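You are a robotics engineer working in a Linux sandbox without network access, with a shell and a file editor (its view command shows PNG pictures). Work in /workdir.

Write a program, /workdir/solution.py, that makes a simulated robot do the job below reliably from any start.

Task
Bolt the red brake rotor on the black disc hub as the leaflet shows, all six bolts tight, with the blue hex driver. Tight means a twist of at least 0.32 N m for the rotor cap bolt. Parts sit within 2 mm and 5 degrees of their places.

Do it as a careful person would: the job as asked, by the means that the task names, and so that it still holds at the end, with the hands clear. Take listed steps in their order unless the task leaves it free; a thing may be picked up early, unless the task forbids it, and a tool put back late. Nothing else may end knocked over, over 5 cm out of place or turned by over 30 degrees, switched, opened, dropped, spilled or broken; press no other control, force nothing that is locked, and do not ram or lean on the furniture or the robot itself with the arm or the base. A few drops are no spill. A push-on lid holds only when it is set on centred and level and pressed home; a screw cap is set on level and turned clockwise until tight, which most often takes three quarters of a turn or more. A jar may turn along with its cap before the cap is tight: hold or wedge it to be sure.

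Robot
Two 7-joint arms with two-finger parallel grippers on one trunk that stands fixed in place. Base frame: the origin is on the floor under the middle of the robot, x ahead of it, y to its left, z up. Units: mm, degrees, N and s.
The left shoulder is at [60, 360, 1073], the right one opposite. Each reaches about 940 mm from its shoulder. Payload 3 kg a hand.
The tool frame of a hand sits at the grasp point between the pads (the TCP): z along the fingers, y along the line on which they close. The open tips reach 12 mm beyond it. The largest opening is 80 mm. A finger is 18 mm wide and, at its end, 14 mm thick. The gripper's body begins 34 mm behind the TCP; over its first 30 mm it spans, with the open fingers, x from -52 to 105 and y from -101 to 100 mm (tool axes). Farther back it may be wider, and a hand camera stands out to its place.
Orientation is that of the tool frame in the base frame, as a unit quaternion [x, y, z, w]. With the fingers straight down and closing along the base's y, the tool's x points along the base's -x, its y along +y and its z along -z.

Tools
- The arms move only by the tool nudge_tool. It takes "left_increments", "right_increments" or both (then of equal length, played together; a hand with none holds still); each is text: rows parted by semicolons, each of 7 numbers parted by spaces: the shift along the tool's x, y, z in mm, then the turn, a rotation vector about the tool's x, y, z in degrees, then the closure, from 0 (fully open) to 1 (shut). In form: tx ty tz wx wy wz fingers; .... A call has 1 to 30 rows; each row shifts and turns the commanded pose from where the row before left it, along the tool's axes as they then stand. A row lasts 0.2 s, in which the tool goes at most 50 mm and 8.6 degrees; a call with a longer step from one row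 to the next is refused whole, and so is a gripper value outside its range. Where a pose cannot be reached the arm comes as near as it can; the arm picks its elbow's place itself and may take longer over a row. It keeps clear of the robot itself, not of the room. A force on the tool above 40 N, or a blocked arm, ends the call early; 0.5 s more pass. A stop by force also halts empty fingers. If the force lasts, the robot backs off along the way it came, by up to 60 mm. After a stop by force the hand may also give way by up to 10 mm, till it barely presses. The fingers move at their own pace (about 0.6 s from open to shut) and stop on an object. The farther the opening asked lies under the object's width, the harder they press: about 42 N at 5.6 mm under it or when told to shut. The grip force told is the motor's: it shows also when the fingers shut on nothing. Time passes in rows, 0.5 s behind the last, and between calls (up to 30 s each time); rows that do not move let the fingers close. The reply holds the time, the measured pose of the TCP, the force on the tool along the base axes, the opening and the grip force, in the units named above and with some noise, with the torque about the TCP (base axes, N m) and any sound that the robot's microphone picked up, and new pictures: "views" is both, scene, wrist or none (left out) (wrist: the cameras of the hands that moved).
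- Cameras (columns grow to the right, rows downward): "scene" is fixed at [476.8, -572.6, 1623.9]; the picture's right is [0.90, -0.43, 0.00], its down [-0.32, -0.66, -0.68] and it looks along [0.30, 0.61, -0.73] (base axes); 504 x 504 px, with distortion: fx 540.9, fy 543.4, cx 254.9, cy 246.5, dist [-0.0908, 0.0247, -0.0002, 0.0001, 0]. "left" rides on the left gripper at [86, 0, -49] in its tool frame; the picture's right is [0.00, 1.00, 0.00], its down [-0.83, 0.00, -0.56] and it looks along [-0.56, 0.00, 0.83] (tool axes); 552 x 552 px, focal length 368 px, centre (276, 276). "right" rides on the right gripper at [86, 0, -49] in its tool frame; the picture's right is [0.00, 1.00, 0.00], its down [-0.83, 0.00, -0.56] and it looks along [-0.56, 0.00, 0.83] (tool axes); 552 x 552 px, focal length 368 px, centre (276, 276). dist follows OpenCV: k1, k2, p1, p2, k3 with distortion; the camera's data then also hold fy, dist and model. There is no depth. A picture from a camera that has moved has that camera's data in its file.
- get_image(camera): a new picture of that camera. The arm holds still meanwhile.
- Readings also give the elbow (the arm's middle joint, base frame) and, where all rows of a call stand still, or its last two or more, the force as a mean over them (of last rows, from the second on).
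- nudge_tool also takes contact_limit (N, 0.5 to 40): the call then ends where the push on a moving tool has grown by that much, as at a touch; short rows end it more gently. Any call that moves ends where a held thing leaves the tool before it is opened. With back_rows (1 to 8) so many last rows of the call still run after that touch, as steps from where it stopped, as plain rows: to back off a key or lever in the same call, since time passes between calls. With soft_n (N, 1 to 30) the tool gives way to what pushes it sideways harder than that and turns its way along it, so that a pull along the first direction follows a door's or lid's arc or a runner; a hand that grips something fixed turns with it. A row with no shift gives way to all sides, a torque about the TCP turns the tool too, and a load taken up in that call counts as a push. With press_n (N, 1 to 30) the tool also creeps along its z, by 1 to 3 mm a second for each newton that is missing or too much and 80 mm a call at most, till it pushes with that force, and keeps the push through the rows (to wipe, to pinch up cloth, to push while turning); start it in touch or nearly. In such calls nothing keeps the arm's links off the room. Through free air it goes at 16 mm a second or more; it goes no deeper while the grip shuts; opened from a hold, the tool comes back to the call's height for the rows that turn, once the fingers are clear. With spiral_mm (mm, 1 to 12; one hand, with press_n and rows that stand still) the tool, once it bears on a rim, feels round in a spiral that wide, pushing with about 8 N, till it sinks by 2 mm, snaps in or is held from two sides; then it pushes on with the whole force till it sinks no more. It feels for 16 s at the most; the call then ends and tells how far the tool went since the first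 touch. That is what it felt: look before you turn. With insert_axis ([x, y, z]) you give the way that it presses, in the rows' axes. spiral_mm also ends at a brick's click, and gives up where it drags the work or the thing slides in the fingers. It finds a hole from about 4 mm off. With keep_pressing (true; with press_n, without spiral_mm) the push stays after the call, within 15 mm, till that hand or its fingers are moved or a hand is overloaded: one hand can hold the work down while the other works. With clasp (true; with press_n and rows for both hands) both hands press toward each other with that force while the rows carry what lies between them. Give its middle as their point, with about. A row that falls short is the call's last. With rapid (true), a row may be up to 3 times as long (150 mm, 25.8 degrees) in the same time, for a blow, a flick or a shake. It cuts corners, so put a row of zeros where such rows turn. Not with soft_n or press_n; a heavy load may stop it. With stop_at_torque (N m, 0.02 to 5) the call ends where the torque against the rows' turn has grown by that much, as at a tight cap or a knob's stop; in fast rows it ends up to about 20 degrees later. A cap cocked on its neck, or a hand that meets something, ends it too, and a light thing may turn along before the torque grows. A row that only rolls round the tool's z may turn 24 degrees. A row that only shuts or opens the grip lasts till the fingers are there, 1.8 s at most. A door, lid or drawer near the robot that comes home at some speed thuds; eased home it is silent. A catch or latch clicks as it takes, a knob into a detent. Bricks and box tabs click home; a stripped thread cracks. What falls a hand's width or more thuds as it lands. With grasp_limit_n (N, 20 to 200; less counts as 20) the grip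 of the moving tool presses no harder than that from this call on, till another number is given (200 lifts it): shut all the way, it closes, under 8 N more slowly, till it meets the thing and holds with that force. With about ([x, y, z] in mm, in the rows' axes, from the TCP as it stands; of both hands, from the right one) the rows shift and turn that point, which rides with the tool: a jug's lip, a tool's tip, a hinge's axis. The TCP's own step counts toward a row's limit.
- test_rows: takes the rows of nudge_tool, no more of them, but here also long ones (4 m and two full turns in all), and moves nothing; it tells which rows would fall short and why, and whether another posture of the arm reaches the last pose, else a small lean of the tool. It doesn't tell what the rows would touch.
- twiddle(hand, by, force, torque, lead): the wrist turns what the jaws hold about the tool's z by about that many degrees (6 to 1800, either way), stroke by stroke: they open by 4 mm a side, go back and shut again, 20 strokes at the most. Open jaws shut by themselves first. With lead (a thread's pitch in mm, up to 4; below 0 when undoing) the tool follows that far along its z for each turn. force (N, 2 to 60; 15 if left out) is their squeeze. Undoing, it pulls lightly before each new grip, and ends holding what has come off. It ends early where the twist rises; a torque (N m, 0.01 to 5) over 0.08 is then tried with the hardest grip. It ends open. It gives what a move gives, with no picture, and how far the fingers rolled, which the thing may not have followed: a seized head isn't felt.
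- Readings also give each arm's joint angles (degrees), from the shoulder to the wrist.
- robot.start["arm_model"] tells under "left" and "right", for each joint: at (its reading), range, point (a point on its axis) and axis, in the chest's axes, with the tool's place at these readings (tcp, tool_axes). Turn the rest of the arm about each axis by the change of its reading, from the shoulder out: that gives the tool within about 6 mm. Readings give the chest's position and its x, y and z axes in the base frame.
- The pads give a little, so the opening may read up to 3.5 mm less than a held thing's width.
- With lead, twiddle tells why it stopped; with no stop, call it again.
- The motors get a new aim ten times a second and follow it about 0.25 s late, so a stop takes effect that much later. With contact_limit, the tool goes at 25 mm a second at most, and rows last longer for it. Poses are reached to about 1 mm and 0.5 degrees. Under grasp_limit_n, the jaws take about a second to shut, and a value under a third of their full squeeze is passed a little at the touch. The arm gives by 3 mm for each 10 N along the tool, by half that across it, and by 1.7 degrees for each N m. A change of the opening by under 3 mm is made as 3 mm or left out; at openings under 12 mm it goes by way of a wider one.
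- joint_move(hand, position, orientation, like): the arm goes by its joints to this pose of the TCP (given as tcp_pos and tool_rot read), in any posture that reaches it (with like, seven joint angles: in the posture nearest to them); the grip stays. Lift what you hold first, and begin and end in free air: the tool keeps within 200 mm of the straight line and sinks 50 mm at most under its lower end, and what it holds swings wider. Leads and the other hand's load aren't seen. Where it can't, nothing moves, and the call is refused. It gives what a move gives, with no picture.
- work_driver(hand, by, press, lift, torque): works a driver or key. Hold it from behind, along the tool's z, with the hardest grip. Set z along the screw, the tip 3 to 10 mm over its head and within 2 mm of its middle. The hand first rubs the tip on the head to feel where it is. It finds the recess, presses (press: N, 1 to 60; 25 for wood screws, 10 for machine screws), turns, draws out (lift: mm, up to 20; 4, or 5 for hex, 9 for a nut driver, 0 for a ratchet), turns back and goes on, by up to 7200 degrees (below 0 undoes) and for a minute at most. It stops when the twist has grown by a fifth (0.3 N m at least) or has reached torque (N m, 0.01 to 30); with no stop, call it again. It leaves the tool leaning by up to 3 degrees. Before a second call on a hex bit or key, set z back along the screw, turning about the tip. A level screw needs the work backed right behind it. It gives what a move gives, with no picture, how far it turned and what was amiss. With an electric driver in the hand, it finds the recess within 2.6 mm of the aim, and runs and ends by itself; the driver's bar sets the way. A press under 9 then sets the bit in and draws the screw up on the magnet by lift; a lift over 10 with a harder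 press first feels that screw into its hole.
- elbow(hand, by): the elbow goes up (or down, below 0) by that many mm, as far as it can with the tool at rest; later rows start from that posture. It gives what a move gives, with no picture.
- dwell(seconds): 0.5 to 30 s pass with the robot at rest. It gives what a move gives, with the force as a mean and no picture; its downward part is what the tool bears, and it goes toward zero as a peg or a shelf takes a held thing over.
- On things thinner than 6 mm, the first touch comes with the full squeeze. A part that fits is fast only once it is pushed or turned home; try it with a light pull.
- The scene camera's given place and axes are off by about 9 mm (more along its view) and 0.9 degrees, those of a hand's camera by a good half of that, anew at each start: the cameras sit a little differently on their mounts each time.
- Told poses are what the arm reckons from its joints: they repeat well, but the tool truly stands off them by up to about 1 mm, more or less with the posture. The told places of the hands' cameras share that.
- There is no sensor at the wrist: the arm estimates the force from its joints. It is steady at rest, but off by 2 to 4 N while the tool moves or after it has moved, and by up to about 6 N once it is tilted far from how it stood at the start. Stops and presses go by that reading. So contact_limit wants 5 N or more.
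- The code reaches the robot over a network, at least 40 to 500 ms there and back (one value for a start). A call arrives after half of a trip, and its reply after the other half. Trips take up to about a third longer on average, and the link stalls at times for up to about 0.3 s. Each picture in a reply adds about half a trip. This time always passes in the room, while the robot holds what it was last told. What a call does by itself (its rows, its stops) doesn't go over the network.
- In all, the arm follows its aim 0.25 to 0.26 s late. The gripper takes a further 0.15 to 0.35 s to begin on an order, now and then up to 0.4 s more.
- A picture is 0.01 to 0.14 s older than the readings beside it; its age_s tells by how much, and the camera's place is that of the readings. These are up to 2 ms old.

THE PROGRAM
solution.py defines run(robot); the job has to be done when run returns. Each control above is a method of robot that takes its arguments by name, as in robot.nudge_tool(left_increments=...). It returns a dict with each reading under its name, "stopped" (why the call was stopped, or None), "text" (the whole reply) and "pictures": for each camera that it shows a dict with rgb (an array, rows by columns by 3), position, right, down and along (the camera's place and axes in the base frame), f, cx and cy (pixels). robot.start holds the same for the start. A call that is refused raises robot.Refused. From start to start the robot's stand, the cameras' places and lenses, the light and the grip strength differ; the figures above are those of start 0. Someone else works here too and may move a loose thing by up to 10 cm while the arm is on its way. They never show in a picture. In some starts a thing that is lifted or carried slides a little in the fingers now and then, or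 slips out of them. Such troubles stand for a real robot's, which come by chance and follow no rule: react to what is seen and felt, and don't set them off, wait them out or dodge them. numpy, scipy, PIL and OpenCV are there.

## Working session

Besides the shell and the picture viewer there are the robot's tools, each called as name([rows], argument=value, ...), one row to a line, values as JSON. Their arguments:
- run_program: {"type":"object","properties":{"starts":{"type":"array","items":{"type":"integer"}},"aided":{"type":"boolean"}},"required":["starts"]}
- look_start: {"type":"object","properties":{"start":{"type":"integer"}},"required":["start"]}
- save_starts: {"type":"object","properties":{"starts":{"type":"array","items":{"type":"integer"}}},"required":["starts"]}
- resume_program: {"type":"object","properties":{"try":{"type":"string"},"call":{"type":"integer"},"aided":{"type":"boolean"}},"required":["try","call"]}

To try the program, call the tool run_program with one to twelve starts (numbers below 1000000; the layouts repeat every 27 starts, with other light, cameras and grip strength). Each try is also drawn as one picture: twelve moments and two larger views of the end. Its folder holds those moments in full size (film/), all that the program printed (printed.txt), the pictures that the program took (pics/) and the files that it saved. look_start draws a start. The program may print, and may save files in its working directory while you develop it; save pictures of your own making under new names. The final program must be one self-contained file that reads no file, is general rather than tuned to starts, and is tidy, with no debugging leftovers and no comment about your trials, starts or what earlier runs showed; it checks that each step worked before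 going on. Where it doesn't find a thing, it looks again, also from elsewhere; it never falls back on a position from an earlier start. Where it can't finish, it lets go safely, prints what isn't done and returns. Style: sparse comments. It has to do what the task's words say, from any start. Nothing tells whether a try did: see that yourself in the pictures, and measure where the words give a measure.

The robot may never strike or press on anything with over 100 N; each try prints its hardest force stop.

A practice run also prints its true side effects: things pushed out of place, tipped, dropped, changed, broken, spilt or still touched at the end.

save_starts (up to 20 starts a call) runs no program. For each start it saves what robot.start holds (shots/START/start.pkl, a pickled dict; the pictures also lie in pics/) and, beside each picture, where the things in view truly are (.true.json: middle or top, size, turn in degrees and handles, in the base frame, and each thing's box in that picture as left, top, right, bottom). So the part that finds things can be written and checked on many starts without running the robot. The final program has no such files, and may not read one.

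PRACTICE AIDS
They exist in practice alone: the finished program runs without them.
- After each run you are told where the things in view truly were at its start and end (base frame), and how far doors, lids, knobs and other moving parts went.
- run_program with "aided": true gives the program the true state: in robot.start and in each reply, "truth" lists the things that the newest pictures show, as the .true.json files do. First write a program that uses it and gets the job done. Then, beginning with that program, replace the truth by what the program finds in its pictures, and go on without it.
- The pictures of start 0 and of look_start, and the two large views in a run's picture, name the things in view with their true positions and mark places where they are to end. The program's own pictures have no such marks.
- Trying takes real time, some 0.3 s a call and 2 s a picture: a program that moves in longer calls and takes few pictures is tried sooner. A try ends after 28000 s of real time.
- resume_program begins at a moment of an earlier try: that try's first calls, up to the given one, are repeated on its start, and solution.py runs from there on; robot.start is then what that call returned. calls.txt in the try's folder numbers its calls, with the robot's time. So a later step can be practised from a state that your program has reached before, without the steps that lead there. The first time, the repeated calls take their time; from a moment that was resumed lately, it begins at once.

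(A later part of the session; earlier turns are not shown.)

run_program(starts=[0,1,2,3,4,5], aided=true)

```text
start 0: the program ran to its end; ended at 235 s after 133 calls; force stops 0; side effects: disc bolt is still touched; picture: runs/018_start0/film.png
truly, at the start (base frame, mm): red brake rotor middle [760.0, 240.0, 838.0], turned -70.0 degrees; rotor cap bolt middle [690.0, -30.0, 825.0], turned -90.0 degrees; rotor cap bolt middle [690.0, -58.0, 825.0], turned -90.0 degrees; rotor cap bolt middle [690.0, -86.0, 825.0], turned -90.0 degrees; rotor cap bolt middle [690.0, -114.0, 825.0], turned -90.0 degrees; rotor cap bolt middle [690.0, -142.0, 825.0], turned -90.0 degrees; rotor cap bolt middle [690.0, -170.0, 825.0], turned -90.0 degrees; blue hex driver middle [800.0, -120.0, 871.0], turned -90.0 degrees
truly, at the end (base frame, mm): red brake rotor middle [663.0, 78.0, 931.0], turned -90.0 degrees; rotor cap bolt middle [690.0, -58.0, 825.0], turned -90.0 degrees; rotor cap bolt middle [690.0, -86.0, 825.0], turned -90.0 degrees; rotor cap bolt middle [690.0, -114.0, 825.0], turned -90.0 degrees; rotor cap bolt middle [682.0, 88.0, 936.0], turned 115.0 degrees; rotor cap bolt middle [662.0, 56.0, 936.0], turned -32.0 degrees; blue hex driver middle [800.0, -120.0, 871.0], turned -90.0 degrees; black disc hub middle [663.0, 78.0, 877.0], turned -90.0 degrees; rotor job board middle [740.0, 70.0, 824.0], turned -90.0 degrees; rotor leaflet middle [960.0, -180.0, 933.0], turned -90.0 degrees
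survey 29 47.4
hub 48 90.5
rotor 82 145.6
bolt0 99 176.2
bolt1 127 221.5
Not done: the rack was not felt where it was seen

start 1: the program ran to its end; ended at 280 s after 186 calls; force stops 0; side effects: disc bolt is still touched; picture: runs/018_start1/film.png
truly, at the start (base frame, mm): red brake rotor middle [660.0, 190.0, 838.0], turned -70.0 degrees; rotor cap bolt middle [590.0, -80.0, 825.0], turned -90.0 degrees; rotor cap bolt middle [590.0, -136.0, 825.0], turned -90.0 degrees; rotor cap bolt middle [590.0, -164.0, 825.0], turned -90.0 degrees; rotor cap bolt middle [590.0, -192.0, 825.0], turned -90.0 degrees; rotor cap bolt middle [590.0, -220.0, 825.0], turned -90.0 degrees; blue hex driver middle [700.0, -170.0, 871.0], turned -90.0 degrees; rotor leaflet middle [860.0, -230.0, 933.0], turned -90.0 degrees; black disc hub middle [685.0, 20.0, 877.0], turned -90.0 degrees; rotor job board middle [640.0, 20.0, 824.0], turned -90.0 degrees; green star driver middle [630.0, 479.0, 806.0], turned -90.0 degrees
truly, at the end (base frame, mm): red brake rotor middle [685.0, 19.0, 931.0], turned -91.0 degrees; rotor cap bolt middle [590.0, -80.0, 825.0], turned -90.0 degrees; rotor cap bolt middle [590.0, -108.0, 825.0], turned -90.0 degrees; rotor cap bolt middle [590.0, -136.0, 825.0], turned -90.0 degrees; rotor cap bolt middle [667.0, 31.0, 941.0], turned -133.0 degrees; rotor cap bolt middle [705.0, 29.0, 936.0], turned 115.0 degrees; rotor cap bolt middle [684.0, -3.0, 936.0], turned -2.0 degrees; black disc hub middle [685.0, 19.0, 877.0], turned -90.0 degrees; rotor job board middle [640.0, 20.0, 824.0], turned -90.0 degrees; blue hex driver middle [700.0, -170.0, 871.0], turned -90.0 degrees; rotor leaflet middle [860.0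, -230.0, 933.0], turned -90.0 degrees; slotted brake rotor middle [1025.0, 75.0, 801.0], turned -80.0 degrees; green star driver middle [630.0, 479.0, 806.0], turned -90.0 degrees
survey 29 47.5
hub 29 47.5
rotor 64 109.5
bolt0 110 173.1
bolt1 138 215.6
Not done: the bolt does not enter its hole

start 2: the program ran to its end; ended at 71 s after 44 calls; force stops 0; side effects: disc hub is still touched; picture: runs/018_start2/film.png
truly, at the start (base frame, mm): red brake rotor middle [710.0, 190.0, 838.0], turned -70.0 degrees; rotor cap bolt middle [640.0, -80.0, 825.0], turned -90.0 degrees; rotor cap bolt middle [640.0, -108.0, 825.0], turned -90.0 degrees; rotor cap bolt middle [640.0, -136.0, 825.0], turned -90.0 degrees; rotor cap bolt middle [640.0, -164.0, 825.0], turned -90.0 degrees; rotor cap bolt middle [640.0, -192.0, 825.0], turned -90.0 degrees; rotor cap bolt middle [640.0, -220.0, 825.0], turned -90.0 degrees; blue hex driver middle [750.0, -170.0, 871.0], turned -90.0 degrees; black disc hub middle [735.0, 20.0, 877.0], turned -90.0 degrees; rotor job board middle [690.0, 20.0, 824.0], turned -90.0 degrees; rotor leaflet middle [910.0, -230.0, 933.0], turned -90.0 degrees; green star driver middle [680.0, 479.0, 806.0], turned -90.0 degrees
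truly, at the end (base frame, mm): red brake rotor middle [710.0, 190.0, 838.0], turned -70.0 degrees; rotor cap bolt middle [640.0, -80.0, 825.0], turned -90.0 degrees; rotor cap bolt middle [640.0, -108.0, 825.0], turned -90.0 degrees; rotor cap bolt middle [640.0, -136.0, 825.0], turned -90.0 degrees; rotor cap bolt middle [640.0, -164.0, 825.0], turned -90.0 degrees; rotor cap bolt middle [640.0, -192.0, 825.0], turned -90.0 degrees; rotor cap bolt middle [640.0, -220.0, 825.0], turned -90.0 degrees; black disc hub middle [735.0, 20.0, 878.0], turned -81.0 degrees; rotor job board middle [690.0, 20.0, 824.0], turned -90.0 degrees; blue hex driver middle [750.0, -170.0, 871.0], turned -90.0 degrees; rotor leaflet middle [910.0, -230.0, 933.0], turned -90.0 degrees; slotted brake rotor middle [1075.0, 75.0, 801.0], turned -80.0 degrees; green star driver middle [680.0, 479.0, 806.0], turned -90.0 degrees
survey 29 43.7
Not done: the left hand was stopped in row 3 (left hand): the held thing left the tool; the commanded pose is now the measured one

start 3: the program ran to its end; ended at 377 s after 196 calls; force stops 0; side effects: none; picture: runs/018_start3/film.png
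truly, at the start (base frame, mm): red brake rotor middle [710.0, 140.0, 838.0], turned -70.0 degrees; rotor cap bolt middle [640.0, -130.0, 825.0], turned -90.0 degrees; rotor cap bolt middle [640.0, -158.0, 825.0], turned -90.0 degrees; rotor cap bolt middle [640.0, -186.0, 825.0], turned -90.0 degrees; rotor cap bolt middle [640.0, -214.0, 825.0], turned -90.0 degrees; rotor cap bolt middle [640.0, -242.0, 825.0], turned -90.0 degrees; rotor cap bolt middle [640.0, -270.0, 825.0], turned -90.0 degrees; blue hex driver middle [750.0, -220.0, 871.0], turned -90.0 degrees; black disc hub middle [735.0, -30.0, 877.0], turned -90.0 degrees; rotor job board middle [690.0, -30.0, 824.0], turned -90.0 degrees
truly, at the end (base frame, mm): red brake rotor middle [735.0, -39.0, 931.0], turned -93.0 degrees; rotor cap bolt middle [640.0, -130.0, 825.0], turned -90.0 degrees; rotor cap bolt middle [640.0, -158.0, 825.0], turned -90.0 degrees; rotor cap bolt middle [640.0, -186.0, 825.0], turned -90.0 degrees; rotor cap bolt middle [717.0, -26.0, 936.0], turned -125.0 degrees; rotor cap bolt middle [755.0, -29.0, 936.0], turned 105.0 degrees; rotor cap bolt middle [733.0, -60.0, 931.0], turned -47.0 degrees
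survey 29 46.0
hub 29 46.0
rotor 64 108.1
bolt0 83 140.8
bolt1 103 173.4
bolt2 123 206.4
driver2 131 221.5
tight0 184 353.9
back0 195 373.5

start 4: the program ran to its end; ended at 302 s after 171 calls; force stops 0; side effects: disc bolt is still touched; picture: runs/018_start4/film.png
truly, at the start (base frame, mm): red brake rotor middle [810.0, 140.0, 838.0], turned -70.0 degrees; rotor cap bolt middle [740.0, -130.0, 825.0], turned -90.0 degrees; rotor cap bolt middle [740.0, -158.0, 825.0], turned -90.0 degrees; rotor cap bolt middle [740.0, -186.0, 825.0], turned -90.0 degrees; rotor cap bolt middle [740.0, -214.0, 825.0], turned -90.0 degrees; rotor cap bolt middle [740.0, -242.0, 825.0], turned -90.0 degrees; rotor cap bolt middle [740.0, -270.0, 825.0], turned -90.0 degrees; blue hex driver middle [850.0, -220.0, 871.0], turned -90.0 degrees; rotor job board middle [790.0, -30.0, 824.0], turned -90.0 degrees; black disc hub middle [835.0, -30.0, 877.0], turned -90.0 degrees; green star driver middle [780.0, 429.0, 806.0], turned -90.0 degrees
truly, at the end (base frame, mm): red brake rotor middle [713.0, 0.0, 931.0], turned -90.0 degrees; rotor cap bolt middle [740.0, -130.0, 825.0], turned -90.0 degrees; rotor cap bolt middle [740.0, -158.0, 825.0], turned -90.0 degrees; rotor cap bolt middle [741.0, -185.0, 825.0], turned -99.0 degrees; rotor cap bolt middle [695.0, 9.0, 939.0], turned -122.0 degrees; rotor cap bolt middle [732.0, 9.0, 936.0], turned 107.0 degrees; rotor cap bolt middle [712.0, -23.0, 936.0], turned -25.0 degrees; black disc hub middle [713.0, -1.0, 877.0], turned -90.0 degrees; rotor job board middle [790.0, -30.0, 824.0], turned -90.0 degrees; blue hex driver middle [850.0, -220.0, 871.0], turned -90.0 degrees; rotor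 leaflet middle [1010.0, -280.0, 933.0], turned -90.0 degrees
survey 29 51.7
hub 44 90.5
rotor 78 153.4
bolt0 97 188.9
bolt1 115 222.4
Not done: the bolt does not enter its hole

start 5: the program ran to its end; ended at 116 s after 61 calls; force stops 0; side effects: none; picture: runs/018_start5/film.png
truly, at the start (base frame, mm): red brake rotor middle [760.0, 190.0, 838.0], turned -70.0 degrees; rotor cap bolt middle [690.0, -80.0, 825.0], turned -90.0 degrees; rotor cap bolt middle [690.0, -108.0, 825.0], turned -90.0 degrees; rotor cap bolt middle [690.0, -136.0, 825.0], turned -90.0 degrees; rotor cap bolt middle [690.0, -164.0, 825.0], turned -90.0 degrees; rotor cap bolt middle [690.0, -192.0, 825.0], turned -90.0 degrees; rotor cap bolt middle [690.0, -220.0, 825.0], turned -90.0 degrees; blue hex driver middle [800.0, -170.0, 871.0], turned -90.0 degrees; rotor leaflet middle [960.0, -230.0, 933.0], turned -90.0 degrees; rotor job board middle [740.0, 20.0, 824.0], turned -90.0 degrees; black disc hub middle [785.0, 20.0, 877.0], turned -90.0 degrees; green star driver middle [730.0, 479.0, 806.0], turned -90.0 degrees
truly, at the end (base frame, mm): red brake rotor middle [761.0, 192.0, 838.0], turned -79.0 degrees; rotor cap bolt middle [690.0, -80.0, 825.0], turned -90.0 degrees; rotor cap bolt middle [690.0, -108.0, 825.0], turned -90.0 degrees; rotor cap bolt middle [690.0, -136.0, 825.0], turned -90.0 degrees; rotor cap bolt middle [690.0, -164.0, 825.0], turned -90.0 degrees; rotor cap bolt middle [690.0, -192.0, 825.0], turned -90.0 degrees; rotor cap bolt middle [690.0, -220.0, 825.0], turned -90.0 degrees; black disc hub middle [673.0, 58.0, 877.0], turned -92.0 degrees; rotor job board middle [740.0, 20.0, 824.0], turned -90.0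 degrees; green star driver middle [730.0, 479.0, 806.0], turned -90.0 degrees; blue hex driver middle [800.0, -170.0, 871.0], turned -90.0 degrees; tyre lever middle [849.0, 552.0, 803.0], turned -86.0 degrees; tyre lever middle [886.0, 552.0, 803.0], turned -94.0 degrees
survey 29 50.9
hub 48 96.2
Not done: the rotor is not where it was
```

```bash
cd /workdir; for s in 2 5 4 0; do echo "#### $s"; sed -n '/===== survey/,/===== hub/p' runs/018_start$s/trace.txt | grep -v look | cut -c1-200 | tail -17; done; sed -n '/===== hub/,$p' runs/018_start5/trace.txt | cut -c1-200 | tail -8
```

```text
#### 2
  29   43.7 ===== survey
  29   43.7 place [673.49  61.81 928.77]
  30   47.1     r go 12 <399.32 -398.58 1149.94 y179.89 t0.36> e [-0.68  1.42 -0.06] f [2.70 -0.70 0.10] tw 0.08 w 79.90 g 0.00  
  31   50.6     l go 14 <714.89 18.19 1018.48 y-176.44 t8.15> e [ 0.59 -0.33  0.22] f [-0.50 0.10 -1.40] tw -0.04 w 79.90 g 0.00  
  33   53.5     l go 10 <724.63 38.34 1018.37 y123.18 t7.90> e [ 0.35 -0.04  0.11] f [-0.10 0.70 -0.20] tw 0.11 w 79.90 g 0.00  
  34   53.5 hub <735.51 20.29 930.12 y-29.84 t0.00> 0.98 0.68
  35   54.6     l go 1 <724.74 38.17 1018.49 y123.29 t7.91> e [-0.11  0.17  0.08] f [0.00 0.70 -0.20] tw 0.11 w 79.90 g 0.10  
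  36   56.7     l go 7 <735.04 20.67 961.39 y153.29 t0.11> e [-0.47  0.39 -0.44] f [-0.50 1.40 0.50] tw 0.01 w 79.90 g 0.00  
  37   56.7 over hub <735.16 20.19 930.12 y-29.83 t0.00> 0.93
  38   59.4     l go 9 <735.24 20.03 916.51 y153.29 t0.16> e [ 0.07 -0.16 -0.32] f [-1.20 0.30 0.80] tw -0.03 w 79.90 g 0.00  
  39   61.1     l go 1 <735.14 20.13 916.61 y153.18 t0.11> e [-0.03 -0.06 -0.22] f [-0.80 -1.90 0.70] tw -0.05 w 57.50 g 39.60  
  40   62.0     l go 1 <735.14 20.13 916.61 y153.18 t0.11> e [-0.03 -0.06 -0.22] f [-0.80 -2.00 0.60] tw -0.03 w 57.50 g 40.10  
  41   64.6     l go 10 <734.34 21.33 917.61 y153.29 t0.46> e [-0.83  1.14 -9.22] f [1.70 -2.10 -13.90] tw -0.01 w 57.50 g 39.80  
  42   67.4     l go 7 <735.64 20.83 931.01 y153.18 t0.00> e [0.47 0.64 0.18] f [-0.20 0.40 -20.50] tw -0.01 w 57.50 g 40.10  
  43   69.7     l go 8 <735.64 20.83 930.91 y153.18 t0.00> e [0.47 0.64 0.08] f [-0.40 0.20 -20.30] tw -0.02 w 57.50 g 39.70  
  44   71.0     l go 7 <737.24 19.63 937.01 y153.65 t0.16> e [0. 0. 0.] f [3.00 -2.00 -14.40] tw -0.03 w 47.90 g 37.70 stopped in row 3 (left hand): the held thing left the tool; the commanded pose is
#### 5
  33   62.0     l go 10 <771.78 40.04 1018.88 y124.71 t8.15> e [-0.16  0.73 -0.06] f [0.60 -0.80 -2.70] tw -0.17 w 80.00 g 0.10  
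  34   62.0 hub <785.56 19.00 929.87 y-29.95 t0.00> 0.96 0.64
  35   63.5     l go 1 <772.00 39.69 1019.03 y124.82 t8.16> e [-0.22  0.35  0.04] f [0.60 -0.90 -2.70] tw -0.17 w 80.00 g 0.10  
  36   65.8     l go 7 <783.80 20.29 960.83 y155.04 t2.47> e [ 0.02  0.45 -0.69] f [-0.10 -2.20 -1.60] tw -0.18 w 80.00 g 0.00  
  37   65.8 over hub <785.10 19.16 929.87 y-29.80 t0.00> 0.80
  38   69.0     l go 9 <784.40 18.38 916.47 y155.04 t2.47> e [-0.7  -0.78 -0.1 ] f [-1.30 -3.10 -1.80] tw -0.16 w 80.00 g 0.10  
  39   70.9     l go 1 <785.10 19.08 916.37 y154.57 t2.47> e [ 0.   -0.08 -0.2 ] f [-1.50 -0.20 -1.30] tw -0.16 w 57.80 g 39.90  
  40   71.9     l go 1 <785.10 19.08 916.37 y154.57 t2.47> e [ 0.   -0.08 -0.2 ] f [-1.20 -0.20 -1.30] tw -0.17 w 57.80 g 39.60  
  41   74.7     l go 10 <785.10 18.18 919.07 y154.57 t2.34> e [ 0.   -0.98 -7.5 ] f [-0.80 -1.30 -22.30] tw -0.22 w 57.80 g 40.30  
  42   77.7     l go 7 <785.40 18.58 930.17 y154.57 t2.36> e [ 0.3  -0.58 -0.4 ] f [-0.90 -1.50 -20.00] tw -0.16 w 57.80 g 39.90  
  43   80.1     l go 8 <785.50 18.48 930.07 y154.57 t2.36> e [ 0.4  -0.68 -0.5 ] f [-0.70 -1.60 -20.10] tw -0.15 w 57.80 g 40.20  
  44   82.3     l go 7 <784.90 18.08 925.87 y154.57 t2.36> e [-0.2  -1.08 -0.7 ] f [-1.60 -1.90 -18.80] tw -0.08 w 57.80 g 40.30  
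  45   88.3     l go 27 <677.70 63.38 929.07 y154.21 t2.81> e [0. 0. 0.] f [-0.80 1.40 -19.80] tw -0.11 w 57.80 g 40.10 stopped in row 26 (left hand): the force on the tool changed by as much as was a
  46   91.6     l go 12 <672.70 63.58 922.57 y154.46 t3.09> e [ 2.04 -2.51  6.42] f [5.90 -4.70 -8.10] tw -0.30 w 57.60 g 39.60  
  47   94.6     l go 1 <671.90 63.48 921.07 y154.82 t2.61> e [ 1.24 -2.61  4.92] f [0.60 -1.00 -1.20] tw -0.16 w 79.60 g 0.00  
  48   96.2     l go 4 <669.20 66.18 959.67 y154.82 t2.61> e [ 0.31 -0.74 -1.44] f [-0.40 -0.30 -1.40] tw -0.17 w 79.60 g 0.00  
  48   96.2 ===== hub
#### 4
  29   51.7 place [712.15   0.21 929.19]
  30   53.4     r go 1 <814.42 -48.81 1017.27 y-126.81 t9.98> e [ 0.07 -0.23 -0.11] f [-2.20 1.40 1.50] tw 0.02 w 80.00 g 0.10  
  31   55.8     r go 8 <826.02 -33.81 958.97 y-156.75 t13.97> e [ 0.89  0.25 -0.58] f [-1.10 -1.80 0.60] tw 0.03 w 80.00 g 0.00  
  32   55.8 over hub <835.14 -30.01 929.19 y-30.09 t0.00> 0.78
  33   58.9     r go 9 <834.93 -30.18 916.46 y-156.75 t13.97> e [-0.21 -0.16  0.57] f [-0.80 -1.40 1.80] tw 0.19 w 80.00 g 0.10  
  34   60.8     r go 1 <834.83 -30.28 916.46 y-156.75 t13.97> e [-0.31 -0.26  0.57] f [-1.00 -1.50 1.90] tw 0.19 w 57.80 g 32.90  
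  35   61.9     r go 1 <834.83 -30.28 916.46 y-156.75 t13.97> e [-0.31 -0.26  0.57] f [-0.70 -1.50 1.70] tw 0.17 w 57.80 g 32.70  
  36   64.8     r go 10 <834.73 -30.28 916.56 y-156.65 t13.63> e [-0.41 -0.26 -9.33] f [1.70 0.00 -13.30] tw 0.20 w 57.80 g 33.30  
  37   67.8     r go 7 <834.93 -30.28 929.16 y-156.76 t13.86> e [-0.21 -0.26 -0.73] f [-0.50 -0.90 -18.80] tw -0.10 w 57.80 g 33.20  
  38   70.3     r go 8 <834.93 -30.28 929.26 y-156.76 t13.86> e [-0.21 -0.26 -0.63] f [-0.50 -0.80 -18.70] tw -0.11 w 57.80 g 33.00  
  39   72.5     r go 7 <834.73 -30.88 925.56 y-156.76 t13.86> e [-0.41 -0.86 -0.33] f [-1.30 -0.60 -15.70] tw 0.04 w 57.80 g 32.90  
  40   79.7     r go 28 <711.83 -1.18 923.76 y-156.76 t13.86> e [-0.32 -1.39 -2.13] f [-0.20 -1.40 -17.20] tw -0.02 w 57.80 g 33.10  
  41   82.3     r go 9 <712.33 -1.08 917.76 y-156.75 t13.97> e [ 0.18 -1.29  1.87] f [0.10 -2.90 -7.60] tw 0.25 w 57.80 g 33.50  
  42   85.3     r go 1 <711.63 -1.18 917.06 y-156.64 t13.86> e [-0.52 -1.39  1.17] f [-1.00 -0.10 1.40] tw 0.13 w 79.80 g 0.10  
  43   87.0     r go 4 <701.73 -5.18 957.26 y-157.09 t14.03> e [-0.41 -1.12 -2.29] f [-1.80 -0.60 0.40] tw -0.02 w 79.80 g 0.00  
  44   90.5     r go 13 <399.73 -400.48 1147.66 y-179.77 t0.57> e [-0.27 -0.48 -2.34] f [-1.10 1.00 0.80] tw -0.09 w 79.80 g 0.00  
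  44   90.5 ===== hub
#### 0
  33   58.5     l go 10 <771.48 86.91 1020.29 y128.41 t8.16> e [0.34 0.09 0.94] f [-1.10 0.20 0.40] tw 0.00 w 80.00 g 0.20  
  34   58.5 hub <784.79 70.85 928.98 y-29.84 t0.00> 0.96 0.59
  35   59.9     l go 1 <771.38 87.01 1020.21 y128.41 t8.16> e [-0.1  -0.31  0.09] f [-1.00 0.20 0.40] tw -0.00 w 80.00 g 0.00  
  36   62.0     l go 7 <784.58 70.31 959.91 y158.10 t0.11> e [-0.21 -0.54 -0.77] f [-0.60 1.40 0.10] tw 0.14 w 80.00 g 0.10  
  37   62.0 over hub <784.64 70.74 928.98 y-30.02 t0.00> 0.87
  38   65.0     l go 9 <784.83 71.30 914.80 y158.57 t0.11> e [ 0.19  0.56 -0.88] f [-0.30 -0.60 0.70] tw 0.16 w 80.00 g 0.30  
  39   67.1     l go 1 <784.53 70.80 915.50 y158.44 t0.11> e [-0.11  0.06 -0.18] f [-0.30 -0.20 0.90] tw 0.08 w 57.80 g 41.80  
  40   68.0     l go 1 <784.53 70.80 915.50 y158.44 t0.11> e [-0.11  0.06 -0.18] f [-0.30 -0.20 0.90] tw 0.08 w 57.80 g 41.80  
  41   70.8     l go 10 <784.63 71.00 918.30 y158.44 t0.16> e [-0.01  0.26 -7.38] f [-0.80 -0.50 -18.80] tw 0.06 w 57.80 g 42.00  
  42   73.7     l go 7 <785.23 70.30 929.70 y158.44 t0.16> e [ 0.59 -0.44  0.02] f [0.00 -0.10 -19.30] tw -0.03 w 57.80 g 42.70  
  43   76.0     l go 8 <785.23 70.30 929.70 y158.44 t0.16> e [ 0.59 -0.44  0.02] f [0.00 0.00 -19.10] tw -0.02 w 57.80 g 41.60  
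  44   78.1     l go 7 <785.03 71.00 925.80 y158.44 t0.16> e [0.39 0.26 0.12] f [-0.90 0.40 -18.30] tw 0.13 w 57.80 g 42.00  
  45   84.2     l go 27 <661.43 79.30 926.10 y158.32 t0.23> e [-0.44  0.97 -0.48] f [0.50 0.60 -19.90] tw 0.05 w 57.80 g 41.80  
  46   86.8     l go 9 <661.63 79.30 916.50 y158.32 t0.23> e [-0.24  0.97 -0.08] f [0.00 -0.10 -18.50] tw 0.20 w 57.80 g 42.10  
  47   88.9     l go 1 <661.33 78.90 915.80 y158.32 t0.23> e [-0.54  0.57 -0.78] f [1.00 -0.80 0.80] tw 0.04 w 79.60 g 0.00  
  48   90.5     l go 4 <661.53 79.30 960.60 y158.32 t0.23> e [-0.34  0.97 -0.98] f [-1.30 -0.30 -1.10] tw -0.04 w 79.60 g 0.00  
  48   90.5 ===== hub
  58  110.5     look 21 e [0.03 0.07 0.86] [ 0.02 -0.03 -0.03] bias [ 0.77 -0.63 -0.02]
  58  110.5 hub <673.94 56.38 929.26 y28.48 t0.00> 0.96 0.65
  58  110.5 hub <673.94 56.38 929.26 y28.48 t0.00>
  58  110.5 grip <-68.09 -20.82 2.00 y107.00 t0.00> 6.90
  59  112.9     l go 1 <658.27 76.67 1019.28 y123.63 t8.06> e [-0.1   0.02 -0.07] f [-0.20 -1.90 -3.10] tw -0.10 w 27.70 g 0.00  
  60  115.5     l go 9 <690.07 180.07 869.68 y96.97 t0.16> e [-0.04 -0.03 -0.33] f [0.20 0.90 -2.20] tw -0.03 w 27.70 g 0.10  
  61  115.5     look 22 e [ 0.05 -0.09 -0.47] [-0.05  0.18  0.06] bias [ 0.82 -0.66 -0.09]
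  61  115.5 over rotor <761.61 191.15 838.01 y-9.68 t0.00> 0.38
```

```bash
cd /workdir; for s in 3 0; do echo "#### $s"; sed -n '/mounted/,/===== bolt2/p' runs/018_start$s/trace.txt | grep -v look | sed 's/stopped in row/STOP/; s/(right hand): the force.*//' | cut -c1-170 | head -110; done
```

```text
#### 3
  55   89.7 mounted <735.37 -29.36 931.37 y-29.79 t0.20> 0.71 <734.97 -29.27 929.25 y-29.94 t0.00> 0.91 <735.13 -29.49 929.25 y-29.94 t0.00>
  56   94.0     l go 12 <401.74 400.52 1148.99 y179.66 t0.26> e [ 1.74  0.52 -1.01] f [-0.20 -0.60 -0.40] tw -0.22 w 26.80 g 0.00  
  57   97.5     r go 14 <717.53 -17.40 1039.84 y145.81 t0.26> e [-0.59  0.36  0.23] f [-1.00 -0.60 -0.60] tw -0.11 w 80.00 g 0.00  
  59  100.8     r go 11 <696.44 -57.15 1030.41 y-143.62 t14.87> e [-0.06  0.54 -0.13] f [-2.40 -0.30 0.00] tw -0.05 w 80.00 g 0.10  
  61  104.4     r go 13 <744.80 -48.20 1039.70 y-64.11 t0.11> e [ 0.29 -0.16  0.09] f [-2.20 -1.10 -0.30] tw -0.05 w 80.00 g 0.10  
  63  108.1     r go 13 <755.66 -24.62 1040.02 y15.98 t0.23> e [ 0.31 -1.02  0.41] f [-3.00 -1.80 -1.00] tw -0.01 w 80.00 g 0.10  
  64  108.1 cal [-5.71  1.33  5.29  0.01  0.04  0.29] [0.74 0.81 0.65 0.73]
  64  108.1 ===== rotor
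  64  108.1 plan 0 -3.50 41.80
  65  110.4     r go 1 <755.02 -23.73 1039.35 y15.98 t0.23> e [-0.75  0.71 -0.73] f [-2.40 -2.10 -0.60] tw 0.07 w 13.90 g 0.10  
  66  116.3     r go 26 <635.62 -272.73 854.85 y-149.98 t0.11> e [ 0.44 -0.26 -0.17] f [-1.50 -1.50 -0.40] tw -0.09 w 13.90 g 0.10  
  67  116.3 rack <638.30 -200.91 826.21 y0.03 t0.00> 0.87 [-0.41 -0.46  0.  ] [-0.54 -0.27  5.  ] 1.00
  68  118.0     r go 3 <635.36 -272.76 842.44 y-149.98 t0.16> e [0.59 0.17 0.43] f [-1.10 -2.60 -0.20] tw -0.27 w 13.90 g 0.00  
  69  120.3     r go 10 <635.36 -273.36 839.04 y-149.98 t0.11> e [0. 0. 0.] f [-0.90 -1.30 0.40] tw -0.26 w 13.90 g 0.10 STOP 8 
  69  120.3 felt [ 0.59 -0.43  0.03]
  70  121.2     r go 1 <635.46 -273.26 839.24 y-149.98 t0.11> e [ 0.1  0.1 -0.6] f [-0.60 -1.40 -0.60] tw -0.19 w 13.90 g 0.10  
  71  122.5     r go 1 <635.66 -273.16 839.84 y-149.98 t0.16> e [0.3 0.2 0. ] f [0.20 -1.40 -0.50] tw -0.28 w 7.20 g 30.10  
  72  123.5     r go 1 <635.66 -273.16 839.84 y-149.98 t0.16> e [0.3 0.2 0. ] f [0.20 -1.30 -0.60] tw -0.28 w 7.20 g 29.30  
  73  125.3     r go 5 <635.16 -272.76 852.34 y-149.98 t0.11> e [-0.2  0.6 -0.5] f [-0.50 -1.30 -1.30] tw -0.15 w 7.20 g 29.40  
  73  125.3 held <-2.83 0.00 7.80 y-92.72 t0.00>
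  74  129.2     r go 16 <732.36 -55.26 956.04 y-93.00 t0.34> e [-0.45  0.9  -0.3 ] f [-1.50 -2.40 -0.10] tw -0.14 w 7.20 g 30.30  
  75  129.2         TRUE rotor cap bolt [734.00 -51.00 942.00] -33.00 1 [935.00 949.00]
  75  129.2 rotor <734.14 -30.71 931.49 y-29.89 t0.00> 0.60
  75  129.2 shank <-3.84 0.14 7.80 y-92.72 t0.00> 1.00 [ 0.78 -0.79 -4.07]
  76  130.7     r go 2 <733.17 -56.28 953.41 y-92.51 t0.23> e [ 0.18  0.24 -0.38] f [-1.80 -1.60 0.80] tw -0.23 w 7.20 g 30.10  
  77  131.8     r go 2 <733.17 -56.28 953.51 y-92.51 t0.23> e [ 0.18  0.24 -0.28] f [-1.70 -1.60 0.80] tw -0.22 w 7.20 g 30.20  
  78  132.9     r go 2 <732.87 -57.18 954.41 y-92.51 t0.23> e [-0.12 -0.66  0.62] f [-1.70 -1.30 0.10] tw -0.17 w 7.20 g 29.10  
  79  134.0     r go 2 <733.07 -56.08 953.21 y-92.51 t0.23> e [ 0.08  0.44 -0.58] f [-1.90 -2.10 0.20] tw -0.18 w 7.20 g 30.00  
  80  137.1     r go 12 <732.57 -56.18 950.01 y-92.51 t0.23> e [0. 0. 0.] f [-0.70 -1.40 1.40] tw -0.12 w 7.10 g 30.20 STOP 12 
  80  137.1 depth 2.28 [-0.42  0.34 -2.28]
  81  138.4     r go 1 <732.67 -56.18 949.91 y-92.43 t0.26> e [ 0.1  0.  -0.1] f [-0.60 -1.60 0.70] tw -0.04 w 14.10 g 0.00  
  82  140.8     r go 8 <732.77 -56.28 971.91 y-92.43 t0.26> e [ 0.2 -0.1 -0.1] f [-2.90 -1.30 -2.20] tw -0.17 w 14.10 g 0.10  
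  83  140.8         TRUE rotor cap bolt [734.00 -52.00 936.00] -48.00 0 [929.00 942.00]
  83  140.8 rotor <733.94 -30.84 931.44 y-29.89 t0.00> 0.61
  83  140.8 stands [-0.29 -0.65  0.  ] 1.00
  83  140.8 ===== bolt0
  83  140.8 plan 0 -3.50 41.80
  84  142.0     r go 1 <732.85 -56.37 972.03 y-92.43 t0.26> e [ 0.13 -0.12 -0.12] f [-2.90 -1.40 -2.20] tw -0.16 w 14.10 g 0.00  
  85  146.0     r go 16 <635.85 -243.17 854.13 y-170.24 t0.41> e [ 1.05  0.16 -0.88] f [-2.40 -0.80 -2.40] tw 0.13 w 14.10 g 0.20  
  86  146.0 rack <638.41 -200.64 826.21 y0.05 t0.00> 0.92 [-0.3  -0.08  0.  ] [-0.49 -0.16  5.  ] 0.95
  87  147.6     r go 3 <634.73 -243.00 841.94 y-169.67 t0.32> e [ 0.23  0.41 -0.08] f [-2.20 -1.10 0.60] tw -0.32 w 14.10 g 0.20  
  88  150.0     r go 10 <634.53 -243.10 839.14 y-169.79 t0.32> e [0. 0. 0.] f [-1.80 -1.00 1.20] tw -0.29 w 14.10 g 0.00 STOP 8 
  88  150.0 felt [0.03 0.31 0.12]
  89  150.9     r go 1 <634.73 -243.10 840.14 y-169.79 t0.32> e [0.2 0.  0.2] f [-2.30 -0.50 0.00] tw -0.32 w 14.10 g 0.00  
  90  152.2     r go 1 <634.63 -243.10 840.14 y-169.79 t0.32> e [0.1 0.  0.2] f [-2.30 -0.50 0.00] tw -0.32 w 7.00 g 29.80  
  91  153.1     r go 1 <634.63 -243.10 840.14 y-169.79 t0.32> e [0.1 0.  0.2] f [-2.30 -0.50 0.00] tw -0.31 w 7.00 g 30.20  
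  92  154.8     r go 5 <634.23 -242.70 853.14 y-169.67 t0.32> e [-0.3  0.4  0.2] f [-0.20 -1.70 -1.50] tw -0.15 w 7.00 g 30.30  
  92  154.8 held <-3.29 -0.00 8.01 y27.11 t0.00>
  93  161.5     r go 30 <757.63 -20.20 978.84 y26.71 t0.26> e [ 1.   -0.97 -0.27] f [-2.10 -1.70 -0.80] tw -0.24 w 7.00 g 29.70  
  94  162.8     r go 3 <757.13 -19.60 955.74 y27.18 t0.26> e [ 0.5  -0.37 -0.5 ] f [-0.70 -1.10 -1.20] tw -0.11 w 6.90 g 29.80  
  95  162.8         TRUE rotor cap bolt [754.00 -21.00 941.00] 107.00 0 [935.00 948.00]
  95  162.8 rotor <734.48 -30.65 931.45 y-29.69 t0.00> 0.62
  95  162.8 shank <-3.70 0.28 8.01 y27.11 t0.00> 0.73 [ 0.11  1.04 -3.36]
  96  164.3     r go 2 <757.33 -18.14 954.07 y26.71 t0.34> e [0.14 0.49 0.11] f [-1.60 -1.90 -1.80] tw -0.13 w 6.90 g 29.70  
  97  165.5     r go 2 <757.33 -18.14 953.77 y26.71 t0.23> e [ 0.14  0.49 -0.19] f [-1.60 -1.80 -1.90] tw -0.13 w 6.90 g 30.30  
  98  166.6     r go 2 <757.03 -19.44 954.27 y26.71 t0.34> e [-0.16 -0.81  0.31] f [-2.10 -1.50 -2.00] tw -0.16 w 6.90 g 30.20  
  99  167.7     r go 2 <757.13 -18.54 953.77 y26.71 t0.23> e [-0.06  0.09 -0.19] f [-1.90 -1.70 -1.30] tw -0.09 w 6.90 g 30.30  
 100  169.7     r go 13 <757.23 -18.74 950.17 y26.71 t0.26> e [0. 0. 0.] f [-1.60 -1.10 0.40] tw -0.12 w 6.90 g 30.30 STOP 6 
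 100  169.7 depth 2.29 [ 0.04 -0.11 -2.29]
 101  171.0     r go 1 <757.23 -18.74 950.17 y26.71 t0.26> e [0. 0. 0.] f [-1.60 -0.80 0.30] tw -0.12 w 13.90 g 0.10  
 102  173.4     r go 8 <756.83 -18.74 972.47 y26.71 t0.26> e [-0.4  0.   0.3] f [-1.60 -0.70 -2.00] tw -0.07 w 13.90 g 0.10  
 103  173.4         TRUE rotor cap bolt [755.00 -20.00 936.00] 107.00 0 [929.00 942.00]
 103  173.4         TRUE rotor cap bolt [734.00 -52.00 936.00] -47.00 0 [929.00 942.00]
 103  173.4 rotor <734.47 -30.49 931.75 y-29.61 t0.00> 0.68
 103  173.4 stands [0.22 0.38 0.  ] 1.00
 103  173.4 ===== bolt1
 103  173.4 plan 0 -3.50 31.63
 104  174.7     r go 1 <756.87 -18.66 972.49 y26.71 t0.26> e [-0.04 -0.08 -0.02] f [-1.60 -0.70 -2.00] tw -0.07 w 13.90 g 0.10  
 105  181.4     r go 30 <635.37 -214.36 854.79 y-179.89 t0.00> e [ 0.59  0.36 -0.22] f [-1.10 0.10 0.80] tw -0.30 w 13.90 g 0.00  
 106  182.6     r go 2 <635.47 -214.76 854.59 y-179.77 t0.11> e [ 0.69 -0.04 -0.42] f [-1.00 -0.10 0.40] tw -0.20 w 13.90 g 0.10  
 107  182.6 rack <638.34 -200.38 826.21 y0.06 t0.00> 0.92 [-0.48  0.03  0.  ] [-0.54 -0.31  5.  ] 0.95
 108  184.2     r go 3 <634.35 -215.57 841.98 y-179.89 t0.00> e [ 0.04 -0.88 -0.03] f [0.70 -0.10 -0.60] tw -0.18 w 13.90 g 0.20  
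 109  186.6     r go 10 <634.35 -214.97 839.18 y-179.89 t0.00> e [0. 0. 0.] f [0.60 -0.80 -0.20] tw -0.12 w 13.80 g 0.10 STOP 8 
 109  186.6 felt [ 0.04 -0.28  0.17]
 110  187.5     r go 1 <634.55 -215.17 840.28 y-179.89 t0.11> e [ 0.2 -0.2  0.3] f [0.30 -1.10 -0.90] tw -0.10 w 13.90 g 0.10  
 111  188.9     r go 1 <634.55 -215.17 840.18 y-179.89 t0.11> e [ 0.2 -0.2  0.2] f [0.30 -1.00 -0.80] tw -0.10 w 6.80 g 30.20  
 112  189.8     r go 1 <634.55 -215.17 840.28 y-179.89 t0.11> e [ 0.2 -0.2  0.3] f [0.20 -1.10 -0.90] tw -0.09 w 6.80 g 29.90  
 113  191.5     r go 5 <634.15 -214.77 852.68 y-179.89 t0.11> e [-0.2  0.2 -0.3] f [-0.30 -0.50 -1.50] tw -0.28 w 6.80 g 29.60  
 113  191.5 held <-3.26 0.00 8.10 y147.39 t0.00>
 114  195.5     r go 16 <713.25 -17.07 956.58 y147.37 t0.11> e [ 0.26 -0.32  0.03] f [-0.40 -1.40 -0.40] tw -0.15 w 6.80 g 29.60  
 115  195.5         TRUE rotor cap bolt [718.00 -19.00 942.00] -123.00 0 [936.00 949.00]
 115  195.5 rotor <734.13 -30.40 931.12 y-29.59 t0.00> 0.68
 115  195.5 shank <-4.33 0.10 8.10 y147.39 t0.00> 1.00 [-1.11  0.47 -4.04]
 116  196.9     r go 2 <712.03 -16.71 953.92 y147.37 t0.11> e [ 0.13 -0.41  0.2 ] f [-1.50 -1.20 1.00] tw -0.13 w 6.80 g 29.80  
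 117  198.1     r go 2 <712.03 -16.61 954.02 y147.37 t0.11> e [ 0.13 -0.31  0.3 ] f [-1.60 -1.10 1.00] tw -0.13 w 6.80 g 30.30  
 118  199.2     r go 2 <712.33 -15.71 953.02 y147.37 t0.11> e [ 0.43  0.59 -0.7 ] f [-1.60 -1.70 0.90] tw -0.25 w 6.80 g 29.50  
 119  200.3     r go 2 <712.13 -16.51 953.82 y147.37 t0.11> e [ 0.23 -0.21  0.1 ] f [-1.70 -0.60 0.70] tw -0.21 w 6.80 g 30.00  
 120  202.7     r go 13 <711.83 -16.41 949.82 y147.37 t0.11> e [0. 0. 0.] f [-1.60 -1.40 1.50] tw -0.10 w 6.80 g 30.20 STOP 9 
 120  202.7 depth 2.40 [-0.07 -0.11 -2.4 ]
 121  204.1     r go 1 <711.83 -16.31 949.92 y147.37 t0.11> e [0.  0.1 0.1] f [-1.50 -1.50 1.50] tw -0.11 w 13.80 g 0.10  
 122  206.4     r go 8 <711.93 -16.41 972.52 y147.37 t0.11> e [0.1 0.  0.7] f [-0.70 -1.80 -2.50] tw -0.23 w 13.80 g 0.10  
 123  206.4         TRUE rotor cap bolt [717.00 -18.00 936.00] -123.00 0 [929.00 942.00]
 123  206.4 rotor <734.51 -31.03 931.28 y-29.59 t0.00> 0.69
 123  206.4 stands [-0.83  0.54  0.  ] 0.95
 123  206.4 ===== bolt2
#### 0
  73  128.1 mounted <662.06 79.33 931.15 y-29.81 t0.16> 0.84 <661.93 79.30 928.86 y-30.04 t0.00> 0.83 <661.92 79.34 928.86 y-30.04 t0.00>
  74  131.1     l go 9 <400.37 401.11 1149.66 y179.89 t0.41> e [ 0.37  1.11 -0.34] f [-0.80 0.50 0.70] tw 0.03 w 27.60 g 0.10  
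  75  134.8     r go 15 <642.35 87.75 1041.03 y156.46 t0.26> e [-0.69  0.01  1.64] f [-0.50 -0.60 -0.40] tw 0.05 w 80.00 g 0.10  
  77  138.1     r go 11 <628.58 44.16 1030.07 y-133.64 t15.35> e [-0.14 -0.49 -0.25] f [0.20 0.60 -0.20] tw 0.09 w 80.00 g 0.00  
  79  141.8     r go 13 <674.17 62.10 1039.76 y-54.10 t0.26> e [-0.14 -0.43  0.37] f [-1.00 0.20 -0.10] tw -0.06 w 80.00 g 0.00  
  81  145.6     r go 13 <680.69 88.49 1039.12 y26.35 t0.16> e [-0.04  0.   -0.27] f [-1.30 0.20 -0.50] tw 0.07 w 80.00 g 0.10  
  82  145.6 cal [-0.68  0.55 -1.15 -0.11 -0.07  0.61] [0.91 0.90 0.76 0.71]
  82  145.6 ===== rotor
  82  145.6 plan 0 -3.50 41.80
  83  147.9     r go 1 <681.15 88.89 1039.46 y26.24 t0.16> e [0.54 0.4  0.06] f [-0.90 0.40 0.30] tw 0.08 w 14.20 g 0.00  
  84  154.2     r go 28 <687.85 -171.81 855.76 y-149.62 t0.23> e [ 1.5   0.39 -0.38] f [-0.50 0.50 -0.50] tw 0.01 w 14.20 g 0.10  
  85  154.2 rack <689.00 -101.35 827.34 y-0.01 t0.00> 0.85 [-1.08 -1.3   0.  ] [-0.7 -0.4  5. ] 0.95
  86  156.0     r go 3 <685.08 -174.14 843.93 y-150.20 t0.36> e [-0.19 -0.63  0.79] f [0.20 0.40 -0.40] tw 0.03 w 14.20 g 0.00  
  87  158.8     r go 10 <685.18 -173.94 839.33 y-150.09 t0.36> e [0. 0. 0.] f [0.90 1.30 0.30] tw 0.14 w 14.20 g 0.00 STOP 10 
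  87  158.8 felt [-0.09 -0.43 -0.81]
  88  159.7     r go 1 <685.18 -173.84 840.53 y-150.09 t0.26> e [0.  0.1 0.4] f [0.60 0.80 -0.30] tw 0.12 w 14.20 g 0.00  
  89  161.1     r go 1 <685.18 -173.84 840.53 y-150.09 t0.26> e [0.  0.1 0.4] f [0.70 0.90 -0.30] tw 0.12 w 7.00 g 42.30  
  90  162.0     r go 1 <685.18 -173.84 840.53 y-150.09 t0.26> e [0.  0.1 0.4] f [0.40 0.90 -0.10] tw 0.11 w 7.00 g 42.00  
  91  163.8     r go 5 <685.28 -173.84 853.13 y-150.09 t0.26> e [0.1 0.1 0. ] f [0.20 0.00 -1.20] tw -0.14 w 7.00 g 42.40  
  91  163.8 held <-3.70 0.00 8.22 y-92.80 t0.00>
  92  167.7     r go 16 <661.68 53.06 956.53 y-93.00 t0.16> e [ 0.54  0.74 -0.17] f [0.50 0.10 0.10] tw -0.04 w 7.00 g 42.30  
  93  167.7         TRUE rotor cap bolt [662.00 59.00 942.00] -33.00 1 [935.00 948.00]
  93  167.7 rotor <662.38 77.76 931.71 y-29.89 t0.00> 0.65
  93  167.7 shank <-5.32 -0.06 8.21 y-92.80 t0.00> 1.00 [-0.4  -2.69 -3.78]
  94  169.2     r go 2 <661.31 50.42 954.83 y-92.43 t0.16> e [ 0.36 -0.05  0.4 ] f [0.20 0.60 -1.20] tw 0.06 w 7.00 g 42.00  
  95  170.4     r go 2 <661.11 50.32 953.33 y-92.43 t0.16> e [ 0.16 -0.15 -1.1 ] f [0.00 1.20 -0.90] tw 0.13 w 7.00 g 41.80  
  96  172.5     r go 13 <660.81 49.92 950.73 y-92.43 t0.16> e [0. 0. 0.] f [0.40 0.40 0.00] tw 0.05 w 7.00 g 42.30 STOP 7 
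  96  172.5 depth 2.20 [-0.14 -0.55 -2.2 ]
  97  173.9     r go 1 <660.81 49.92 950.73 y-92.43 t0.16> e [0. 0. 0.] f [0.50 0.40 0.10] tw 0.05 w 14.10 g 0.20  
  98  176.2     r go 8 <660.41 50.42 972.93 y-92.43 t0.16> e [-0.4  0.5  0.2] f [0.20 1.00 -1.20] tw -0.07 w 14.10 g 0.00  
  99  176.2         TRUE rotor cap bolt [661.00 56.00 936.00] -32.00 0 [929.00 942.00]
  99  176.2 rotor <662.44 77.47 931.57 y-29.83 t0.00> 0.63
  99  176.2 stands [-0.28 -0.52  0.  ] 1.00
  99  176.2 ===== bolt0
  99  176.2 plan 0 -3.50 39.83
 100  177.7     r go 1 <660.22 50.31 972.75 y-92.43 t0.16> e [-0.01  0.12 -0.02] f [0.30 0.90 -1.10] tw -0.06 w 14.10 g 0.00  
 101  181.6     r go 16 <686.42 -142.59 855.95 y-169.90 t0.00> e [ 0.52  0.47 -0.19] f [-0.10 0.60 -1.20] tw 0.05 w 14.10 g 0.10  
 102  181.6 rack <688.69 -100.68 827.34 y-0.02 t0.00> 0.86 [-1.51 -0.68  0.  ] [-0.83 -0.46  5.  ] 1.00
 103  183.3     r go 3 <684.52 -143.93 842.96 y-169.90 t0.47> e [ 0.12 -0.18 -0.18] f [-0.70 0.30 -0.20] tw 0.07 w 14.10 g 0.00  
 104  185.9     r go 10 <684.22 -143.53 839.56 y-169.90 t0.36> e [0. 0. 0.] f [-0.20 1.20 1.20] tw 0.03 w 14.10 g 0.10 STOP 9 
 104  185.9 felt [-0.18  0.22 -0.58]
 105  186.9     r go 1 <684.12 -143.63 840.66 y-169.90 t0.36> e [-0.1 -0.1  0.3] f [0.10 0.80 0.20] tw -0.02 w 14.10 g 0.10  
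 106  188.4     r go 1 <684.12 -143.53 840.56 y-169.90 t0.47> e [-0.1  0.   0.2] f [0.10 0.80 0.00] tw -0.01 w 6.80 g 42.00  
 107  189.4     r go 1 <684.22 -143.63 840.56 y-169.90 t0.47> e [ 0.  -0.1  0.2] f [0.20 0.90 0.10] tw -0.01 w 6.80 g 42.20  
 108  191.1     r go 5 <684.02 -143.93 852.96 y-169.90 t0.41> e [-0.2 -0.4 -0.4] f [0.10 0.90 -0.80] tw -0.07 w 6.80 g 41.60  
 108  191.1 held <-3.63 -0.00 8.01 y27.17 t0.00>
 109  197.8     r go 30 <685.52 88.67 979.06 y26.82 t0.34> e [ 0.4  -0.44  0.33] f [-1.30 0.50 -0.20] tw -0.01 w 6.80 g 42.40  
 110  199.2     r go 3 <686.02 88.37 956.36 y27.18 t0.26> e [ 0.9  -0.74 -0.01] f [-0.20 0.80 0.10] tw -0.03 w 6.80 g 42.20  
 111  199.2         TRUE rotor cap bolt [681.00 87.00 942.00] 108.00 0 [935.00 948.00]
 111  199.2 rotor <662.86 77.64 931.87 y-29.78 t0.00> 0.70
 111  199.2 shank <-4.59 -0.08 8.01 y27.17 t0.00> 1.00 [ 0.59  1.15 -3.75]
 112  200.8     r go 2 <685.81 90.27 954.19 y27.18 t0.32> e [-0.74  0.54 -0.2 ] f [-0.70 -0.10 0.30] tw 0.05 w 6.80 g 42.00  
 113  201.9     r go 2 <686.81 89.67 954.19 y27.18 t0.32> e [ 0.26 -0.06 -0.2 ] f [-0.30 0.00 -0.80] tw 0.04 w 6.80 g 41.90  
 114  203.1     r go 2 <686.81 89.57 954.29 y27.18 t0.32> e [ 0.26 -0.16 -0.1 ] f [-0.30 -0.20 -0.70] tw 0.04 w 6.80 g 42.20  
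 115  204.2     r go 2 <686.31 89.87 954.39 y27.18 t0.32> e [-0.24  0.14  0.  ] f [0.00 -0.50 -0.60] tw 0.06 w 6.80 g 42.40  
 116  207.4     r go 13 <686.61 89.87 950.69 y27.18 t0.32> e [0. 0. 0.] f [-0.20 0.70 0.80] tw 0.09 w 6.80 g 42.10 STOP 12 
 116  207.4 depth 2.20 [ 0.06  0.14 -2.2 ]
 117  207.4         TRUE rotor cap bolt [682.00 88.00 936.00] 108.00 0 [929.00 942.00]
 117  207.4         TRUE rotor cap bolt [662.00 56.00 936.00] -32.00 0 [929.00 942.00]
 118  209.5     r go 5 <686.25 89.45 956.16 y27.18 t0.32> e [-0.3  -0.28  0.28] f [-0.40 0.50 0.00] tw -0.07 w 6.80 g 42.40  
 119  209.5         TRUE rotor cap bolt [682.00 87.00 941.00] 108.00 0 [935.00 948.00]
 119  209.5 rotor <662.65 77.57 931.98 y-29.84 t0.00> 0.71
 119  209.5 shank <-4.54 -0.16 8.01 y27.17 t0.00> 1.00 [ 0.13  0.38 -3.28]
 120  211.1     r go 2 <686.51 89.71 953.92 y27.18 t0.47> e [ 0.18  0.18 -0.58] f [0.20 -0.10 -0.20] tw -0.01 w 6.80 g 42.20  
 121  212.2     r go 2 <686.11 89.11 955.12 y27.18 t0.47> e [-0.22 -0.42  0.62] f [0.60 0.00 0.20] tw -0.04 w 6.80 g 42.20  
 122  213.3     r go 2 <686.61 89.81 954.02 y27.18 t0.47> e [ 0.28  0.28 -0.48] f [0.60 0.30 0.40] tw -0.01 w 6.80 g 41.80  
 123  214.5     r go 2 <686.61 89.81 953.92 y27.18 t0.47> e [ 0.28  0.28 -0.58] f [0.70 0.10 0.40] tw 0.01 w 6.80 g 42.20  
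 124  217.8     r go 12 <686.11 89.51 950.72 y27.18 t0.47> e [0. 0. 0.] f [-0.10 -0.30 0.80] tw -0.01 w 6.60 g 42.20 STOP 12 
 124  217.8 depth 2.28 [-0.22 -0.02 -2.28]
 125  219.2     r go 1 <686.11 89.51 950.72 y27.18 t0.47> e [0. 0. 0.] f [-0.40 -0.10 0.50] tw -0.01 w 13.70 g 0.00  
 126  221.5     r go 8 <685.81 89.31 973.02 y27.18 t0.47> e [-0.3 -0.2  0.3] f [-0.80 0.00 -0.50] tw -0.13 w 13.70 g 0.00  
 127  221.5         TRUE rotor cap bolt [682.00 88.00 936.00] 115.00 0 [929.00 942.00]
 127  221.5 rotor <662.50 77.75 931.77 y-29.84 t0.00> 0.71
 127  221.5 stands [0.68 0.45 0.  ] 1.00
 127  221.5 ===== bolt1
 127  221.5 plan 0 -3.50 38.65
 128  222.9     r go 1 <686.00 89.39 972.97 y27.18 t0.47> e [ 0.01 -0.27  0.05] f [-0.60 0.10 -0.60] tw -0.12 w 13.70 g 0.10  
 129  229.6     r go 30 <686.80 -105.71 978.37 y157.99 t0.11> e [ 0.52  0.25 -0.36] f [0.30 0.40 -0.60] tw 0.02 w 13.70 g 0.10  
 130  231.6     r go 6 <687.40 -112.71 855.37 y150.34 t0.16> e [ 1.11 -0.01 -0.77] f [-1.50 0.10 0.00] tw 0.04 w 13.70 g 0.00  
 131  231.6 rack <688.72 -99.06 827.34 y-0.00 t0.00> 0.73 [-1.56  0.59  0.  ] [-0.95 -0.8   5.  ] 0.75
 132  233.3     r go 3 <684.62 -111.67 844.38 y149.87 t0.11> e [-0.11  0.44  1.24] f [1.00 -1.70 3.30] tw -0.02 w 13.70 g 0.20  
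 133  234.9     r go 10 <684.62 -111.57 844.48 y149.87 t0.11> e [0. 0. 0.] f [0.70 -2.00 2.30] tw -0.03 w 13.70 g 0.10 STOP 4 
```

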